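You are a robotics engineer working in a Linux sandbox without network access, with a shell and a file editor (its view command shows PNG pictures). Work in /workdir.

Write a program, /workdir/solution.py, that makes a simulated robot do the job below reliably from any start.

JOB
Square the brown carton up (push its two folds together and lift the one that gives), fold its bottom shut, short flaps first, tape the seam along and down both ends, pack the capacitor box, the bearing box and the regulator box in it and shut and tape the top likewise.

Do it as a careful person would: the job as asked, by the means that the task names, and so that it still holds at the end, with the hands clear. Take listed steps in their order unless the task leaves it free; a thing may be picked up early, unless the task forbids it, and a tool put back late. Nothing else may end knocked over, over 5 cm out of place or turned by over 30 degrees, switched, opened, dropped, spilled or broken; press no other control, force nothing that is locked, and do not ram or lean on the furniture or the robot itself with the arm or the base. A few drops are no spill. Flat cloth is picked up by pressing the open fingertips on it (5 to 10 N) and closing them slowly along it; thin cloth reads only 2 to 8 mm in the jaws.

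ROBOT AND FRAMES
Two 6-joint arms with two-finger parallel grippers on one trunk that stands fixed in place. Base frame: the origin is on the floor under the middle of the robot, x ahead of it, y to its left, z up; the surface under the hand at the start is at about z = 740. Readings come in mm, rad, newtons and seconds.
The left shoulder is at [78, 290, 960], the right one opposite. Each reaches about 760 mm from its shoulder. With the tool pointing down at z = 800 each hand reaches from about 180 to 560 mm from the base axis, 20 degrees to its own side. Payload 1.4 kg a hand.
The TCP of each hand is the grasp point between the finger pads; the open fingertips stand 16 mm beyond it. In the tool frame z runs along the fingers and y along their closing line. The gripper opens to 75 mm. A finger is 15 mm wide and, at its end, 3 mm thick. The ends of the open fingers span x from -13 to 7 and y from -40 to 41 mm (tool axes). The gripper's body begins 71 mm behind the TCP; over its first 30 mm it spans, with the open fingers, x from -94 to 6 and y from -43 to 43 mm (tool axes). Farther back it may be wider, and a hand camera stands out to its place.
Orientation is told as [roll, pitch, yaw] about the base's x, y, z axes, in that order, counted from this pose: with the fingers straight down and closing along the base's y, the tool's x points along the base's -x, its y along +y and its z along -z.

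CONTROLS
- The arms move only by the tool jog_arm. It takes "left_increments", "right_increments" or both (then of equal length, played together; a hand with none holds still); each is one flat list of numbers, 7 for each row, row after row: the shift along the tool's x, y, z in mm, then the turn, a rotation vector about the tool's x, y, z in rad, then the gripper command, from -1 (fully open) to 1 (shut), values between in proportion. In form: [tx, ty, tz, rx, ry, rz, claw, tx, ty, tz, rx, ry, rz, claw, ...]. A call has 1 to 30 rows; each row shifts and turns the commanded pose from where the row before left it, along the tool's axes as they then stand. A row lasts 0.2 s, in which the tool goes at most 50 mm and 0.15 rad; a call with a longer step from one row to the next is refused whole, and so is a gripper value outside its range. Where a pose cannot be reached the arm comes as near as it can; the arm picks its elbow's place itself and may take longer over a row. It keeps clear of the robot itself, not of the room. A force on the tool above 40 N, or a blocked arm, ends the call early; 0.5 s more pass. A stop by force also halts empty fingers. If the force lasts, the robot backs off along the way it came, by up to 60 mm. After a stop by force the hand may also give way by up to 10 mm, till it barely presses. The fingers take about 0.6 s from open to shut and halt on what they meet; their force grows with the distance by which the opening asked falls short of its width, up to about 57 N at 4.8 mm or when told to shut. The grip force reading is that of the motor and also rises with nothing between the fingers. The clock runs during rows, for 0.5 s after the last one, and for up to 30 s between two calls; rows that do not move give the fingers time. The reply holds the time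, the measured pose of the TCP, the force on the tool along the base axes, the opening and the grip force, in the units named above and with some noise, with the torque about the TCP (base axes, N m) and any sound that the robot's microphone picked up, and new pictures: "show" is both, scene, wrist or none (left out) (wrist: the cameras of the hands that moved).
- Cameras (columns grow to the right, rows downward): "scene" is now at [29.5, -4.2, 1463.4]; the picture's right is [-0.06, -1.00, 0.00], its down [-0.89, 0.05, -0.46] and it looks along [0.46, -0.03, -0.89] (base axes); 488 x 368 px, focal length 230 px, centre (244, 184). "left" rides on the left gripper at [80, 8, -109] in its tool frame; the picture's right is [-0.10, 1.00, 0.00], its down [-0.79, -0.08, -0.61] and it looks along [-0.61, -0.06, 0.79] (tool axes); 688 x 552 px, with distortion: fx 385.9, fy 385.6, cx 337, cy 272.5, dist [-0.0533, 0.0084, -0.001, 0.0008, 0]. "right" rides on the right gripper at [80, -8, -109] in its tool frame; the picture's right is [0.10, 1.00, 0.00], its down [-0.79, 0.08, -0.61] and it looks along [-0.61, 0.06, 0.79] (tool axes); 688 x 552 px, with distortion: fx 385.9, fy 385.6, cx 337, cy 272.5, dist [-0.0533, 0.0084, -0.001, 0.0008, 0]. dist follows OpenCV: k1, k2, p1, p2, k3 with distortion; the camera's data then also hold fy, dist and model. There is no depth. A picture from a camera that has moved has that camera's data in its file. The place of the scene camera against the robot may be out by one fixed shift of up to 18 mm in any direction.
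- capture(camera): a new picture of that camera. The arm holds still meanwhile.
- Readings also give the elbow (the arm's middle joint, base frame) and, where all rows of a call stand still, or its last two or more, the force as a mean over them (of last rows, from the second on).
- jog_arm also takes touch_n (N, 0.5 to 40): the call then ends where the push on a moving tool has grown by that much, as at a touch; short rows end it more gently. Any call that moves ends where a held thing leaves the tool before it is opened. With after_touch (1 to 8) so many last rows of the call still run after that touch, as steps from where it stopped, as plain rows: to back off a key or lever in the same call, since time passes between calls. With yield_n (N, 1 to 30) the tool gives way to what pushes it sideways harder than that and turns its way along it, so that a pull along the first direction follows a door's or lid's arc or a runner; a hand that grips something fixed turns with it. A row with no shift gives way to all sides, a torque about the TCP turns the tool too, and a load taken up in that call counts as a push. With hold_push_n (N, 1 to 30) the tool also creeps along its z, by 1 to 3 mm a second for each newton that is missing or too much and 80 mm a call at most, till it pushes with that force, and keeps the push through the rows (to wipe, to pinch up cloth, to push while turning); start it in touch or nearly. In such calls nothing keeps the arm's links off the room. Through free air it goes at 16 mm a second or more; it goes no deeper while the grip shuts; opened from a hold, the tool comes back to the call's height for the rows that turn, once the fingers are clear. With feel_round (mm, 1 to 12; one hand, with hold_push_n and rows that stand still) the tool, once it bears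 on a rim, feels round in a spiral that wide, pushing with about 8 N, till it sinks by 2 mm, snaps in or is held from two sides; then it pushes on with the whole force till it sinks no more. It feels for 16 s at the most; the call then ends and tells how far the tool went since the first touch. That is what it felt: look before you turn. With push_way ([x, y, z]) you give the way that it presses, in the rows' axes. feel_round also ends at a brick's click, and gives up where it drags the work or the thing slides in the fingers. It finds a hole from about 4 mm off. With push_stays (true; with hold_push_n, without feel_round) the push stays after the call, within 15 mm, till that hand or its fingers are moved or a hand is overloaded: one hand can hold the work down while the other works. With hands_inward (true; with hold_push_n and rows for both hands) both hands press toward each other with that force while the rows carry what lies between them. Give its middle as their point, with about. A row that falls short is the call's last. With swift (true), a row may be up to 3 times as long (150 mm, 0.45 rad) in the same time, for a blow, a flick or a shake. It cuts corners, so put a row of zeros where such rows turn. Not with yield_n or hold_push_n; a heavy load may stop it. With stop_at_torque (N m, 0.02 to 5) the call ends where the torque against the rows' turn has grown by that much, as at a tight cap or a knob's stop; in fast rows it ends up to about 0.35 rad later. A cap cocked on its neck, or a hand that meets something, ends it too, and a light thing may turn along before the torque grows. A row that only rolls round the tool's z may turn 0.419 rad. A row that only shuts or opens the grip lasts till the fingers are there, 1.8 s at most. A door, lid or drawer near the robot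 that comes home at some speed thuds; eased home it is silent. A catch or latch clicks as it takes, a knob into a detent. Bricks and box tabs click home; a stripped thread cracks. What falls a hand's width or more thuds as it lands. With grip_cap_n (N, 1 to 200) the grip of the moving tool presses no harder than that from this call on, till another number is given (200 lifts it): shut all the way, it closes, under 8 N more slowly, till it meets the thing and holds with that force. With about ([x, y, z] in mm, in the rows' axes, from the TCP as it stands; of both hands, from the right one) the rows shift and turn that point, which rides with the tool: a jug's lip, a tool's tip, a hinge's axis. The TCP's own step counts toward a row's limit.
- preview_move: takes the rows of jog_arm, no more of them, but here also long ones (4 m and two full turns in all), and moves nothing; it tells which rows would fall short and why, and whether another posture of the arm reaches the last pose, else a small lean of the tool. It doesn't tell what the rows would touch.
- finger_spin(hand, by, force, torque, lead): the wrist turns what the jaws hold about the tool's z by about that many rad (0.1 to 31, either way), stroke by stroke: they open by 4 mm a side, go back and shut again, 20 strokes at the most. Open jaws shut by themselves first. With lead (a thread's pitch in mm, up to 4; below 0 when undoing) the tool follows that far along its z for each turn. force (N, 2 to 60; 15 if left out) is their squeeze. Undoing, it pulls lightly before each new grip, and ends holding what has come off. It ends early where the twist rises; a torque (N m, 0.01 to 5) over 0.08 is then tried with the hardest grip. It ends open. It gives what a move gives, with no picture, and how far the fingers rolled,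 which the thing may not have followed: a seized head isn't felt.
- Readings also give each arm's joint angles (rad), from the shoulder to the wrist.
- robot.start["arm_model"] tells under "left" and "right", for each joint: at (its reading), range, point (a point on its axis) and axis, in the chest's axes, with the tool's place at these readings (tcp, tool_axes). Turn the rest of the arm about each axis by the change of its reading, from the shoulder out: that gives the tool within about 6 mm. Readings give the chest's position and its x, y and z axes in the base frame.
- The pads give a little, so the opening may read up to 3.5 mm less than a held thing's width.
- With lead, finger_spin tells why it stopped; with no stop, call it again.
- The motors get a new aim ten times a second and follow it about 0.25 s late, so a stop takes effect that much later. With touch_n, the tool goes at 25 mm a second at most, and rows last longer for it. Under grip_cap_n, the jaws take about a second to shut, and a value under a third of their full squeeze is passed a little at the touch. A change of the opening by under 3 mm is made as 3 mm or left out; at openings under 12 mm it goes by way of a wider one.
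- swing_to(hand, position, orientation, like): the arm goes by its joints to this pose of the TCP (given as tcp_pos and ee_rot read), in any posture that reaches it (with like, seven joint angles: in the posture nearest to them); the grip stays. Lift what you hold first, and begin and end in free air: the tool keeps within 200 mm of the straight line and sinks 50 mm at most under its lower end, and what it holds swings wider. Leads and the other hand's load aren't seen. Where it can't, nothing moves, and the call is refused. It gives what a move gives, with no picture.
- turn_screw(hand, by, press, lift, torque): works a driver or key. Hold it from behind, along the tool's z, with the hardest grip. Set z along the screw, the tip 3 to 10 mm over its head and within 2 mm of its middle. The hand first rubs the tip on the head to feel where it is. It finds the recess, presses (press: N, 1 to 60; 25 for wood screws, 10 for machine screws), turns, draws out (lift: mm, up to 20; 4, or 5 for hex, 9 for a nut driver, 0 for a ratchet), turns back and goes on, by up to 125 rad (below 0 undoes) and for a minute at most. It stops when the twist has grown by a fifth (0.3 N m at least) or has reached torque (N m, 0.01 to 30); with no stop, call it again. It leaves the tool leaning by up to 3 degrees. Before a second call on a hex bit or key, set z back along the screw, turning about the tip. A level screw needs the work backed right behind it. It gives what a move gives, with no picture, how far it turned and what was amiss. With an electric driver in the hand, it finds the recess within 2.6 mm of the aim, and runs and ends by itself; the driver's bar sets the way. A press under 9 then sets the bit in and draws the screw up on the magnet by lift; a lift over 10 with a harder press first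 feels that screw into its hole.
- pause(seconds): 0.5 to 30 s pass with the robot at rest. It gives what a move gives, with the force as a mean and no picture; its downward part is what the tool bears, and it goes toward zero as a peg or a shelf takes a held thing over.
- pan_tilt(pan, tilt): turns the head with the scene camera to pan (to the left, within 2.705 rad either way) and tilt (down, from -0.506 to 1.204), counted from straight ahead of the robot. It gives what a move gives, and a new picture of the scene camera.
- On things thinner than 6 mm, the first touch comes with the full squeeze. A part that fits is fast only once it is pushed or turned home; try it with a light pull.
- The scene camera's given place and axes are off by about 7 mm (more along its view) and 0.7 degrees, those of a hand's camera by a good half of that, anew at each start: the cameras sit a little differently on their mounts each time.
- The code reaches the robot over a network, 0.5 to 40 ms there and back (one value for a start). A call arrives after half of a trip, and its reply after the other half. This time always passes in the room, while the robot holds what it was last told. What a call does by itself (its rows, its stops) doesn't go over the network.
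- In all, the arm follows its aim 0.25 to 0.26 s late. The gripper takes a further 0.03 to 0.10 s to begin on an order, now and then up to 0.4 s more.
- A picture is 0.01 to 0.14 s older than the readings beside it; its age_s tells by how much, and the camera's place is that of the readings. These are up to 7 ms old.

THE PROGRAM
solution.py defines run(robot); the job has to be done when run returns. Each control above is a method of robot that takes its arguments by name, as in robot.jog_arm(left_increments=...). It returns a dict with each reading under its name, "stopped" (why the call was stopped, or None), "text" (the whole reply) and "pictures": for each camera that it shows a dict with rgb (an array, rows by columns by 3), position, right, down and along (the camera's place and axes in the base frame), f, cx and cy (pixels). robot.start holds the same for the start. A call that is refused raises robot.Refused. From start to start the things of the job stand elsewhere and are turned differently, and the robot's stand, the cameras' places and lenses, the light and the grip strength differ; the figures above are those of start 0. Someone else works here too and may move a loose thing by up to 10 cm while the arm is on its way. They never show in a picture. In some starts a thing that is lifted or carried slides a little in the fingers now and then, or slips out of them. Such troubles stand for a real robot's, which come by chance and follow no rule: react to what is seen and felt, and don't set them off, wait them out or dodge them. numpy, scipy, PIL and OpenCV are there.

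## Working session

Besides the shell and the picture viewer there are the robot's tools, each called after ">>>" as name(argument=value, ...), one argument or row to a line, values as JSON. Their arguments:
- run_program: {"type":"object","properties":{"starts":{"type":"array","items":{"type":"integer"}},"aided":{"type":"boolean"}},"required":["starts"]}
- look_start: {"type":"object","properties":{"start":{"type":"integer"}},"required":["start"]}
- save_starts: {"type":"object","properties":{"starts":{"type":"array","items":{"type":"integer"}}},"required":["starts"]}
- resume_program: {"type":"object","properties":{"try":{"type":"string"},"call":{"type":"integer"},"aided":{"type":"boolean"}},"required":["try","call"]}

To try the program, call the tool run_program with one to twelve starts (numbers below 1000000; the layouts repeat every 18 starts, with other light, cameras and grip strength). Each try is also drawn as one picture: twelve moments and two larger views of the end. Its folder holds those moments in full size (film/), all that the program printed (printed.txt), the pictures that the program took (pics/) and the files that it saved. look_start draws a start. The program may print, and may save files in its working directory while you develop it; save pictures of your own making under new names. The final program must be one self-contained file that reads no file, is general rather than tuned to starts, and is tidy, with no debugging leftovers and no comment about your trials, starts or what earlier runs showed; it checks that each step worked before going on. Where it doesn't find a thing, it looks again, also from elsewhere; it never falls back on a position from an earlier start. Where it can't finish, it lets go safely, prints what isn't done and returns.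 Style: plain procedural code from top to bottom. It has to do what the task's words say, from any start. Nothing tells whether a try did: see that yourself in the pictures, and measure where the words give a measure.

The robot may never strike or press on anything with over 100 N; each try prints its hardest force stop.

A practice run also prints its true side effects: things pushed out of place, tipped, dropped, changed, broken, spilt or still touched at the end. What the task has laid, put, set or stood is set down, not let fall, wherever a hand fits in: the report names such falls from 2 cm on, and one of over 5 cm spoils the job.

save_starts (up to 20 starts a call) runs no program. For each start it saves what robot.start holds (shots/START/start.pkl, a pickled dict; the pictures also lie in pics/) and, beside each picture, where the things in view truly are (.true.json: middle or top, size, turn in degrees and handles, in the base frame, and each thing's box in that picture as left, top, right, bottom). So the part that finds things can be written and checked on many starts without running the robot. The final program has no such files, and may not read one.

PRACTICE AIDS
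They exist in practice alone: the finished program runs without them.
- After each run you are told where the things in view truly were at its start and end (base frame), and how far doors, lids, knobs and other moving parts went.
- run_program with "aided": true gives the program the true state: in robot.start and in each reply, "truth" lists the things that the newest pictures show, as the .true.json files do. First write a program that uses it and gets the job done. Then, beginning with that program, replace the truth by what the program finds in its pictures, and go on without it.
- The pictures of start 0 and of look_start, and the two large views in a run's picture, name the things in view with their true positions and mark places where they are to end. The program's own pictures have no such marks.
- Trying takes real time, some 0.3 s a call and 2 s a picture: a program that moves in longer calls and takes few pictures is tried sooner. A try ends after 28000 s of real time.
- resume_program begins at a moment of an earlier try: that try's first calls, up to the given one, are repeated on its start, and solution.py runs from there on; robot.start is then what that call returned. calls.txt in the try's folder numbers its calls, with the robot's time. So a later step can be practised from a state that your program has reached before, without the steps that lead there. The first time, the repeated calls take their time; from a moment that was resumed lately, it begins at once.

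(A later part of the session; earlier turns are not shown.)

View /workdir/pics/s.png

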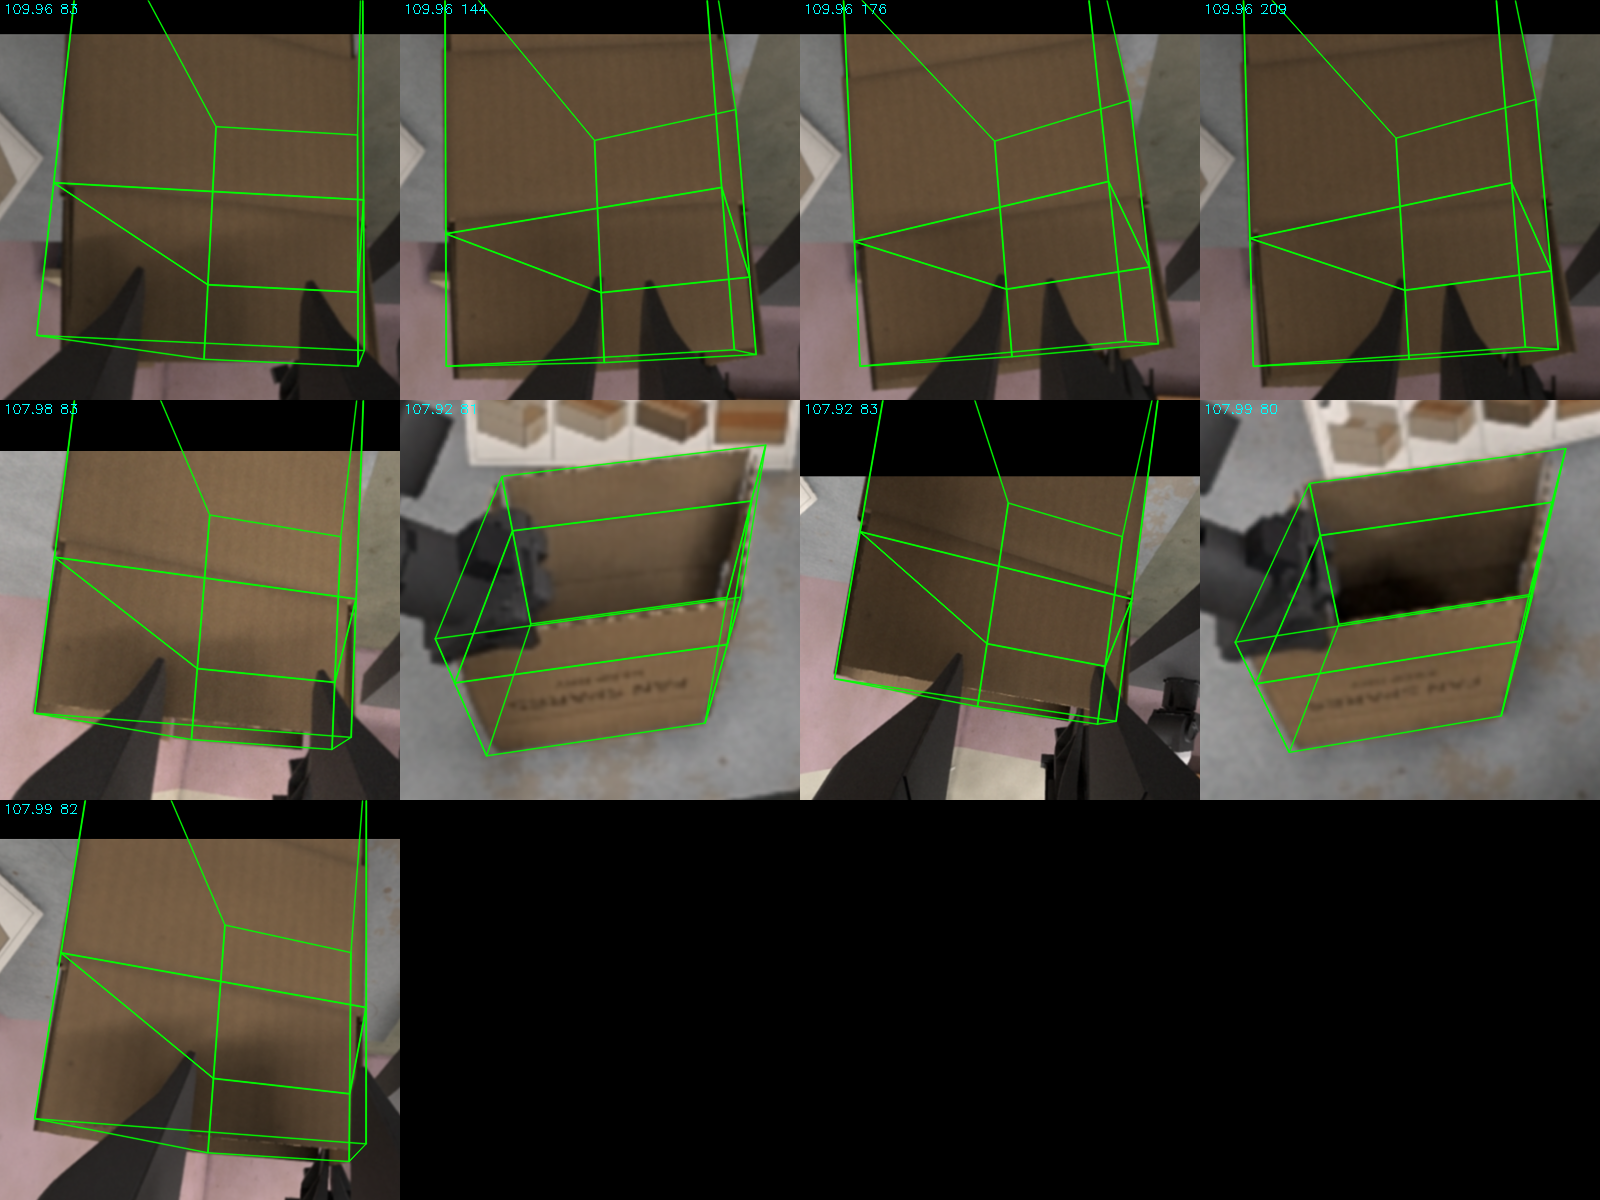

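```bash
cd /workdir/src; wc -l *.py; grep -n "^def " c_job.py | head -100
```

```text
  326 a_base.py
  398 b_look.py
  991 c_job.py
   24 d_run.py
  196 devwrap.py
   82 dry.py
   11 util.py
   39 vt.py
 2067 total
5:def carton_walls():
14:def box_grasp(name, like=None):
32:def above(hand, pose, height):
36:def at_carton(place, distance):
40:def clear_above(hand, pose, height):
45:def draw_nearer(hand, top, force):
55:def take_box(name):
87:def release_box(spare):
94:def stock_place():
103:def stock_box():
121:def boxes_in_the_way(leeway):
127:def clear_work_place(leeway=0):
138:def carton_axes():
144:def poker(hand, point, along, lean, force=0 * Z):
150:def at_folds(middle, along, spare, height, force=0.0, press=0.0):
156:def together(*stations):
160:def slide_flat():
175:def square_up():
216:def stand_up(stance, goal, yaw):
253:def lead_carton(path, step, twist=0.0):
270:def slide_carton(site):
279:def carton_near(site, limit):
286:def rim_height():
291:def long_hinge(side):
298:def hold_near_flap(holder):
317:def fold_short_flap(holder, pusher, tilt):
370:def fold_short_flaps():
383:def flap_pinch(side, depth, radius, angle):
391:def roll_long_flap(side, depth, radius):
410:def crease_long_flap(name):
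440:def gun_grasp(place, yaw):
444:def gun_near(place, yaw):
448:def lead_gun(path):
461:def shift_gun(goal, goal_yaw):
477:def roll_gun_over():
488:def tip_gun(lower):
507:def bring_gun(site):
528:def carrying_gun(pose, force=0 * Z):
536:def gun_aim(roller, along, lean, force=0 * Z):
544:def gun_waiting(height=45):
548:def gun_spheres(pose):
554:def gun_rising(pose):
569:def take_gun():
584:def rest_gun():
597:def return_gun():
603:def seam_top():
607:def roller_at():
613:def roll(*stations):
632:def long_flap_shape(side, angle):
638:def shade_around(view, middle, reach):
645:def seam_offset():
655:def press_flaps():
682:def sight_gun():
693:def sight_roller():
712:def feel_far_wall():
719:def start_tape():
750:def hold_down(place, offset):
761:def finish_tape():
785:def cut_tape():
793:def tape_shown():
803:def withdraw_gun():
811:def tape_seam():
836:def lay_on_side():
848:def in_carton(aside, height, lengthwise=4):
855:def enter_carton(level):
864:def leave_carton():
869:def lower_hand(aside, level, lengthwise):
879:def push_to_wall(side, edge, lengthwise):
888:def make_room(width):
905:def pack_box(name):
926:def shutting(side):
948:def let_go():
971:def attempt(step, *arguments):
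984:def begin(robot):
```

```bash
cd /workdir/src; sed -n '/^def carton_axes/,/^def at_folds/p;/^def carton_near/,/^def flap_pinch/p' c_job.py
```

```text
def carton_axes():
    """Level directions: along the carton to the right, and across it away from the robot."""
    along = turn(state["carton"]["yaw"] * Z) @ X
    return along, np.cross(Z, along)


def poker(hand, point, along, lean, force=0 * Z):
    """The aim for shut fingers that lean along the carton and push with their tip at the point."""
    pose = point, axes(blend(-Z, along, lean), np.cross(along, Z))
    return loaded(hand, leaned_into_reach(hand, pose, force), force)


def at_folds(middle, along, spare, height, force=0.0, press=0.0):
def carton_near(site, limit):
    carton = state["carton"]
    return np.linalg.norm(carton["at"] - site["at"]) < limit and abs(carton["yaw"] - site["yaw"]) < limit / 150


# ---------------------------------------------------------------- flaps

def rim_height():
    """Height of the long flaps' hinges on the side that is up."""
    return TABLE + HEIGHT + (FLAP if state["carton"]["stance"] == "inverted" else BOARD / 2)


def long_hinge(side):
    """Middle of the hinge of the far (side 1) or the near (side -1) long flap."""
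    carton, (along, across) = state["carton"], carton_axes()
    wall = WIDTH * blend(along, across, np.degrees(carton["skew"]))
    return carton["at"] + side * (wall + BOARD * across) / 2 + (rim_height() - TABLE) * Z


def hold_near_flap(holder):
    """Pinches the near long flap and slides the carton to the work place by it. Returns the hand's pose."""
    def hold(hinge, toward):
        return hinge - HOLD_BACK * toward + 48 * Z, axes(toward - Z, -toward)

    look_at_carton()
    carton, toward = state["carton"], SIDE[holder] * carton_axes()[0]
    pinch = hold(long_hinge(-1), toward)
    move({holder: route(holder, shifted(pinch, 70 * Z - 30 * toward)) + [shifted(pinch, 55 * Z)]}, opening=55)
    confirm_carton()
    move({holder: [pinch]}, step=28)
    take_hold(holder, "long flap", BOARD)
    carton.update(at=WORK_PLACE, yaw=-np.pi / 2)
    pinch = hold(WORK_PLACE + (rim_height() - TABLE) * Z - (WIDTH + BOARD) / 2 * X, -SIDE[holder] * Y)
    move({holder: [pinch, loaded(holder, pinch, -4 * Z)]}, step=20)
    carton.update(carton_in(look("scene")) or {})
    return pinch


def fold_short_flap(holder, pusher, tilt):
    """One hand holds the carton; the other pushes the short flap on its side as far past shut as it goes."""
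    pinch = hold_near_flap(holder)
    carton, (along, across) = state["carton"], carton_axes()
    out, loose = SIDE[holder] * along, not carton["floor"] and carton["flaps"]["right"] < LOCKING_FOLD
    hinge = long_hinge(-1) + (LENGTH + BOARD) / 2 * out + (WIDTH + BOARD) / 2 * across - BOARD * Z

    # A loose carton is pushed close to the held wall, so that the flap folds before the walls skew.
    def push(angle):
        outward = blend(out, Z, max(angle, 0))
        tip = hinge + PUSH_RADIUS * (np.cos(rad(max(angle, 0))) * Z - np.sin(rad(angle)) * out) + 4 * outward
        nearer = np.interp(angle, (25, 65, 120), (20 + (19 + state["push correction"]) * loose, 20, 8))
        facing = blend(out, -across, np.interp(angle, (25, 65), (8 * loose, 0)))
        return tip - nearer * across, axes(blend(-Z, -facing, np.interp(angle, (10, 100, 165), (45, 33, 3))), facing)

    # The long flap is held leaning outward, or it would bar the short one.
    def hold(force):
        R = turn(rad(tilt) * along)
        return loaded(holder, (pinch[0] + 48 * (R @ Z - Z), R @ pinch[1]), force)

    move({pusher: route(pusher, shifted(push(-60), 40 * out + 10 * Z)) + [push(-55)], holder: [hold(-4 * Z)]})
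    hinge += carton_offset(pusher)[0]
    reach = hinge - pose_of(holder)[0]
    move({pusher: [push(-10)]}, step=12, opening=45)
    angle, force, radial, stalls = -5.0, 1.5, 0.0, 0
    while angle < 175 and stalls < (1 if angle > 145 else 5):
        goal = min(angle + 14, 185)
        press = force * blend(out, Z, max(angle, 0))
        state["opening"][pusher] = np.interp(goal, (50, 85), (45, 15))
        move({pusher: [loaded(pusher, push(goal), radial * blend(Z, -out, angle) - press)],
              holder: [hold(0.8 * press * (1, 1, 0) - 4 * Z)]}, step=12)
        hinge[:2] = (pose_of(holder)[0] + reach)[:2]
        arm = pose_of(pusher)[0] - 4 * blend(out, Z, max(angle, 0)) - hinge
        reached = 90 - np.degrees(np.arctan2(arm[2], -arm @ out))
        note("F %.1f %.1f angle %.0f r %.0f" % (force, radial, reached, np.hypot(arm @ out, arm[2])))
        force = np.clip(force + 0.1 * (goal + 3 - reached), 0, 10)
        radial = np.clip(0.7 * radial + 0.15 * (PUSH_RADIUS - np.hypot(arm @ out, arm[2])), -3, 3)
        angle, stalls = max(angle, reached), (stalls + 1) * (reached < angle + 3)
    note("folded", pusher, round(angle), tilt)
    back = [push(a) for a in np.linspace(angle, min(angle, 75), 4)]
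    move({pusher: back + [shifted(push(min(angle, 60)), 30 * Z + 60 * out)], holder: [hold(-2 * Z)]}, step=25)
    move({holder: [pinch]})
    grip(holder, 45)
    move({holder: [shifted(pinch, 65 * Z)]})
    step_aside("left", "right")

    # A push that ends halfway has only skewed the loose walls, and the next one keeps closer to the held wall.
    if loose and angle < 130:
        state["push correction"] = np.clip(state["push correction"] + (8 if angle > 60 else -4), 0, 20)
    else:
        carton["flaps"][pusher] = min(max(carton["flaps"][pusher], KEPT_FOLD * angle), 90)


def fold_short_flaps():
    """Folds the right short flap till it holds the carton square, then both far enough past shut to stay level."""
    flaps = state["carton"]["flaps"]
    for tilt in (5, 5, 5, 9, 9, 9, 12):
        holder, pusher = ("left", "right") if flaps["right"] < max(LOCKING_FOLD, flaps["left"]) else ("right", "left")
        if flaps[pusher] < 83:
            fold_short_flap(holder, pusher, tilt)
            look_at_carton()
            if abs(state["carton"]["skew"] - np.pi / 2) > rad(13):
                flaps.update(left=0.0, right=10.0)
    require(min(flaps["left"], flaps["right"]) > 77, "a short flap does not stay folded")


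def flap_pinch(side, depth, radius, angle):
```

```bash
cd /workdir/src; cat b_look.py | sed -n 1,300p
```

```text
# ---------------------------------------------------------------- pictures

def view_of(camera, picture):
    """A picture without distortion or colour cast, its camera's corrected pose, and what the arms hide in it."""
    zoom = 2 if camera == "scene" else 1
    K = vec((picture["f"], 0, picture["cx"]), (0, picture.get("fy", picture["f"]), picture["cy"]), Z)
    rgb = cv2.undistort(picture["rgb"], K, vec(*picture.get("dist", [0] * 5)))
    rgb = cv2.GaussianBlur(cv2.resize(rgb.astype(np.float32), None, fx=zoom, fy=zoom), (0, 0), 0.8)
    shift, twist = state["mounts"].get(camera, np.zeros((2, 3)))
    R = np.column_stack([picture["right"], picture["down"], picture["along"]])
    view = {"place": picture["position"] + R @ shift, "axes": R @ turn(twist), "f": zoom * K[0, 0],
            "centre": zoom * (K[:2, 2] + 0.5) - 0.5, "hidden": np.zeros(rgb.shape[:2], np.uint8),
            "glare": rgb.max(2) > 240, "clutter": False, "evidence": {}}
    for hand in SIDE:
        spheres = arm_spheres(hand, solve_arm(hand, pose_of(hand))[0], gap_of(hand))
        depths = (spheres[:, :3] - view["place"]) @ view["axes"][:, 2]
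        for spot, radius, depth in zip(project(view, spheres[:, :3]), spheres[:, 3] + 4 * zoom, depths):
            if depth > radius + 45:
                cv2.circle(view["hidden"], spot.astype(int), int(view["f"] * radius / depth), 1, -1)
    cv2.fillConvexPoly(view["hidden"], project(view, SHOULDER_PLATE).astype(np.int32), int(camera == "scene"))
    if camera not in state["white"]:
        seen = sample(view, rgb, state["bare table"])[sample(view, view["hidden"], state["bare table"]) == 0]
        require(len(seen) > 8, f"the {camera} camera does not see the table")
        for _ in range(2):
            seen = seen[np.argsort(np.ptp(seen / np.median(seen, axis=0), axis=1))[:len(seen) * 2 // 3]]
        state["white"][camera] = np.median(seen, axis=0)
    view["rgb"] = rgb / state["white"][camera]
    view["hsv"] = cv2.cvtColor(view["rgb"], cv2.COLOR_RGB2HSV)
    return view


def look(camera, swing=0.0):
    if camera == "scene" and swing != state["head"]:
        ask("pan_tilt", pan=swing - 0.15, tilt=1.0)
        state["head"] = swing
    view = view_of(camera, ask("capture", camera=camera)["pictures"][camera])
    return dict(view, clutter=state["clutter"]) if camera == "scene" and not swing else view


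def project(view, points):
    local = (points - view["place"]) @ view["axes"]
    return view["centre"] + view["f"] * local[..., :2] / np.maximum(local[..., 2:], 20)


def point_at(view, pixel, height):
    ray = view["axes"] @ (*(pixel - view["centre"]) / view["f"], 1)
    return view["place"] + ray * (height - view["place"][2]) / min(ray[2], -0.01)


def sample(view, image, points):
    columns, rows = project(view, points).round().astype(int).T
    inside = (columns >= 0) & (rows >= 0) & (columns < image.shape[1]) & (rows < image.shape[0])
    return image[rows[inside], columns[inside]]


def likeness(view, colour):
    """How well each pixel matches a colour, from 0 to 1."""
    hue, saturation, value = cv2.split(view["hsv"])
    if colour == "shade":
        return np.clip(3 - 10 * value, 0, 1) * (1 - view["hidden"])
    middle, spread, least = COLOURS[colour]
    return (np.clip((spread - abs(wrapped(hue - middle, 360))) / 6 + 0.5, 0, 1)
            * np.clip((saturation - least) / 0.14 + 0.5, 0, 1) * (value > 0.12))


def evidence(view, colour):
    """For each pixel: 1 for the colour, -1 for background, and near 0 for what may be in front of it."""
    if colour not in view["evidence"]:
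        match = likeness(view, colour)
        _, saturation, value = cv2.split(view["hsv"])
        unclear = view["hidden"] | (value < 0.2) | (view["glare"] & (value > 1.15) & (colour in BOXES))
        against = np.where(unclear, 0.05, np.where(saturation > 0.33, 0.5, 1))

        # What is seen nearly level may stand beyond the table, and counts less.
        rays = (np.dstack(np.indices(match.shape)[::-1]) - view["centre"]) / view["f"]
        trust = np.where(rays @ view["axes"][2, :2] + view["axes"][2, 2] > -0.35, 0.3, 1)
        trust = np.where(view["clutter"] & (colour == "card"), 0, trust)
        view["evidence"][colour] = (match * trust - (1 - match) * against).astype(np.float32)
    return view["evidence"][colour]


def agreement(view, shape):
    """Draws a shape, a list of convex parts as (colour, corners) from back to front: evidence for it, and its area."""
    outlines = [project(view, corners) for _, corners in shape]
    spots, size = np.vstack(outlines), view["hidden"].shape[::-1]
    low, high = (np.clip(limit, 0, size).astype(int) for limit in (spots.min(0), spots.max(0) + 2))
    if (high <= low).any():
        return 0.0, 1
    canvas = np.zeros((high - low)[::-1], np.uint8)
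    colours = [None] + list({colour for colour, _ in shape if colour})
    for (colour, _), outline in zip(shape, outlines):
        cv2.fillConvexPoly(canvas, cv2.convexHull((16 * (outline - low)).astype(np.int32)), colours.index(colour), shift=4)
    window = np.s_[low[1]:high[1], low[0]:high[0]]
    return (sum(float(np.sum(evidence(view, colour)[window], where=canvas == i)) for i, colour in enumerate(colours) if colour),
            1 + cv2.countNonZero(canvas))


def fit(view, shape_of, guess, steps, stiffness=0.0):
    """Adjusts the numbers of a shape until it covers its colours: numbers, evidence, and evidence per pixel."""
    area = agreement(view, shape_of(vec(*guess)))[1]

    def cost(change):
        return np.sum(stiffness * change ** 2) - agreement(view, shape_of(guess + change * steps))[0] / area

    change = np.zeros(len(steps))
    for size in (1, -0.5, 0.25):
        simplex = change + size * np.eye(len(steps) + 1, len(steps), -1)
        change = minimize(cost, change, method="Nelder-Mead",
                          options={"initial_simplex": simplex, "xatol": 0.04, "fatol": 1, "maxfev": 60 * len(steps)}).x
    numbers = guess + change * steps
    total, area = agreement(view, shape_of(numbers))
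    return numbers, total, total / area


def best_fit(view, kinds, steps, stiffness=0.0):
    """Fits each (label, shape function, guesses) from its best guesses: the winner's label, numbers and evidence per pixel."""
    fits = [(label, *fit(view, shape_of, guess, steps, stiffness)) for label, shape_of, guesses in kinds
            for guess in sorted(guesses, key=lambda guess: -agreement(view, shape_of(vec(*guess)))[0])[:2]]
    label, numbers, _, share = max(fits, key=lambda result: result[2], default=(None, None, 0, 0))
    return label, numbers, share


def displacement(view, shape, pivot):
    """The small shift and turn about a pivot that bring a shape onto its picture, and the evidence per pixel."""
    def moved(numbers):
        return [(colour, pivot + numbers[:3] + (corners - pivot) @ turn(numbers[3:]).T) for colour, corners in shape]

    numbers, _, share = fit(view, moved, np.zeros(6), (7, 7, 7, 0.1, 0.1, 0.1), 0.006)
    return numbers[:3], turn(numbers[3:]), share


def inside_table(place):
    """How far a place is from the table's edge; below 0 it is off the table."""
    return cv2.pointPolygonTest(state["table"], (float(place[0]), float(place[1])), True)


def patches(view, colour, height, least):
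    """Places over the table where at least so many square mm of a colour show, largest first."""
    mask = cv2.morphologyEx((likeness(view, colour) > 0.5).astype(np.uint8), cv2.MORPH_CLOSE, np.ones((5, 5)))
    _, _, stats, middles = cv2.connectedComponentsWithStats(mask)
    places = []
    for i in 1 + np.argsort(-stats[1:, cv2.CC_STAT_AREA]):
        place = point_at(view, middles[i], height)
        area = stats[i, cv2.CC_STAT_AREA] * ((place - view["place"]) @ view["axes"][:, 2] / view["f"]) ** 2
        if area > least and inside_table(place) > (-120 if colour == "red" else 0):
            places.append(place)
    return places[:3]


# ---------------------------------------------------------------- shapes of the things

def prism(outline, low, high):
    return vec(*[(x, y, z) for x, y in outline for z in (low, high)])


def disc(x, y, radius):
    return [(x + radius * np.cos(angle), y + radius * np.sin(angle)) for angle in np.arange(20) * np.pi / 10]


def box_shape(name, size, numbers):
    x, y, yaw, floor = numbers
    corners = prism(itertools.product((-size[0] / 2, size[0] / 2), (-size[1] / 2, size[1] / 2)), 0, size[2])
    return [(name, corners @ turn(yaw * Z).T + (x, y, floor))]


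def fingertip_shape(pose, numbers):
    outlines = {"unchanged": ((-16, 6), (16, 6), (18, -42), (-52, -42)), "changed": ((-9, -4), (6, -4), (8, -42), (-39, -42))}
    return [(colour, pose[0] + (outline + numbers) @ pose[1][:, ::2].T) for colour, outline in outlines.items()]


def carton_shape(carton, numbers):
    x, y, yaw, skew = numbers
    along, across, _ = turn(yaw * Z).T
    lying = carton["stance"] == "lying"
    up, side = (-across, Z) if lying else (Z, across)
    slant, normal = np.cos(skew) * along + np.sin(skew) * side, np.sin(skew) * along - np.cos(skew) * side
    length, width = (LENGTH / 2 + BOARD * np.sin(skew)) * along, (WIDTH / 2 + BOARD * np.sin(skew)) * slant
    depth = (HEIGHT + (BOARD / 2 if carton["floor"] else FLAP)) * up
    rim = vec(x, y, TABLE) + (width + HEIGHT / 2 * up + 2 * BOARD * np.cos(skew) ** 2 * Z if lying else depth)
    shape = [("card", rim - depth + vec(length + width, length - width, width - length, -length - width))] * carton["floor"]
    for name, hinge, half, inward in (("near", rim - width, length, side), ("far", rim + width, length, -side),
                                      ("left", rim - length, width, normal), ("right", rim + length, width, -normal)):
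        for reach in (-depth, FLAP * blend(up, inward, carton["flaps"][name])):
            shape.append(("card", hinge + vec(half, -half, reach + half, reach - half)))
    return shape


def known_carton(**changes):
    carton = dict(state["carton"], **changes)
    return carton_shape(carton, (*carton["at"][:2], carton["yaw"], carton["skew"]))


# Colour, corners, and a point that ranks the part from back to front.
GUN_PARTS = (("red", prism(itertools.product((-154, -29), (-28, -6)), -10, 20), (-93, -17, 0)),
             ("tape", prism(disc(33, 7.5, 55), -20, 26), (33, 7.5, 0)),
             ("tape", prism(disc(141.5, -50.5, 12) + [(45, -47)], -22, 24), (110, -50, 0)),
             ("red", prism(disc(33, 7.5, 37), 26, 29), (0, 0, 2000)),
             ("red", prism(disc(33, 7.5, 37), -21, -20), (0, 0, -2000)),
             (None, prism([(-45, 20), (-45, -30), (140, -62), (152, -48), (132, -24), (45, 20)], -29, -27), (0, 0, -3000)))


def gun_shape(view, place, G):
    sight = G.T @ (place - view["place"])
    return [(colour, place + corners @ G.T) for colour, corners, _ in sorted(GUN_PARTS, key=lambda part: -sight @ part[2])]


def resting_gun(lie, numbers):
    """Place and axes of the gun when it touches the table."""
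    x, y, yaw = numbers
    return vec(x, y, TABLE - min((corners @ lie[2]).min() for _, corners, _ in GUN_PARTS)), turn(yaw * Z) @ lie


def resting_gun_shape(view, lie, numbers):
    return gun_shape(view, *resting_gun(lie, numbers))


# ---------------------------------------------------------------- finding the things

def find_table(view):
    grid = vec(*itertools.product(range(170, 720, 10), range(-900, 600, 10), [TABLE]))
    columns, rows = project(view, grid).astype(np.float32).T.reshape(2, 55, -1)
    _, saturation, value = cv2.split(view["hsv"])
    grey = (saturation < 0.13) & (abs(value - 0.95) < 0.3) & (view["hidden"] == 0)
    bare = cv2.morphologyEx(cv2.remap(grey.astype(np.uint8), columns, rows, cv2.INTER_NEAREST), cv2.MORPH_OPEN, np.ones((3, 3)))
    _, labels, stats, _ = cv2.connectedComponentsWithStats(bare)
    state["bare table"] = grid[((stats[labels, cv2.CC_STAT_AREA] > 400) & (labels > 0)).ravel()]
    require(len(state["bare table"]), "the table is not to be seen")
    state["table"] = cv2.convexHull(state["bare table"][:, :2].astype(np.float32))


def find_clutter(view):
    """Marks what is brown but is neither carton nor tape, such as the pictures on the leaflet."""
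    brown = (likeness(view, "card") > 0.4).astype(np.uint8)
    for _, corners in known_carton() + gun_shape(view, *state["gun"]):
        cv2.fillConvexPoly(brown, cv2.convexHull(project(view, corners).astype(np.int32)), 0)
    state["clutter"] = cv2.dilate(cv2.erode(brown, np.ones((5, 5))), np.ones((7, 7))) > 0


def calibrate_head_camera(before):
    """Shows the shut fingers to the head camera and corrects its pose till it sees them where they are read."""
    tips, pixels, doubts = [], [], []
    for stations in (((470, 190, -50), (470, -400, 30)), ((400, 20, -75), (400, -110, 70))):
        paths = {}
        for hand, (x, y, azimuth) in zip(SIDE, stations):
            tip, pointing = vec(x, y, TABLE + 130), blend(blend(X, Y, azimuth), -Z, 10)
            paths[hand] = route(hand, (tip, axes(pointing, SIDE[hand] * np.cross(tip - before["place"], pointing))))
        move(paths, opening=0)
        view = look("scene")
        change = np.clip(10 * abs(np.log((view["rgb"] + 0.05) / (before["rgb"] + 0.05))).max(2) - 3, -1, 1)
        view["evidence"].update(changed=change, unchanged=-change)
        for pose, doubt in zip(map(pose_of, SIDE), (2.2, 4.0)):
            guesses = itertools.product(range(-32, 33, 8), repeat=2)
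            _, shift, share = best_fit(view, [(None, partial(fingertip_shape, pose), guesses)], (4, 4))
            if share > 0.6:
                doubts.append([doubt])
                tips.append(pose[0])
                pixels.append(project(view, pose[0] + pose[1][:, ::2] @ shift))
    require(len(tips) > 1, "the head camera does not see the fingers")
    spread = vec([9], [0.008])

    def misfit(numbers):
        shift, twist = spread * numbers.reshape(2, 3)
        view = dict(before, place=before["place"] + before["axes"] @ shift, axes=before["axes"] @ turn(twist))
        return np.r_[((project(view, vec(*tips)) - pixels) / doubts).ravel(), numbers]

    state["mounts"]["scene"] = spread * least_squares(misfit, np.zeros(6), loss="soft_l1").x.reshape(2, 3)


def more_and_more_views(hand):
    """From the head, then with the free hands aside and the head turned, then from a hand held over the table."""
    yield look("scene")
    step_aside(*set(SIDE) - state["holding"])
    for swing in (0, 0.4, -0.4):
        yield look("scene", swing)
    for azimuth in (0, -30, -55, 40):
        move({hand: route(hand, raised(hand, SIDE[hand] * azimuth, 420))}, opening=75)
        yield look(hand)
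    step_aside(hand)


def search(thing, find, hand="left"):
    for view in more_and_more_views(hand):
        found = find(view)
        if found:
            return found
    raise RuntimeError(f"the {thing} is not to be seen")


def box_in(view, name):
    """Place, direction and size of a box. One that has fallen may lie on any of its sides."""
    a, b, c = BOXES[name]
    sizes = [(a, b, c)] + [(a, c, b), (b, c, a)] * (name in state["maybe fallen"])
    guesses = [(*place[:2], yaw, TABLE) for place in patches(view, name, TABLE + c / 2, 500) for yaw in rad(np.arange(0, 180, 20))]
    size, numbers, share = best_fit(view, [(size, partial(box_shape, name, size), guesses) for size in sizes],
                                    (6, 6, 0.2, 4), (0, 0, 0, 0.004))
    note("share", name, share) if share < 0.5 else None
    return (vec(*numbers[:2], TABLE), numbers[2], size) if share > 0.25 else None
```

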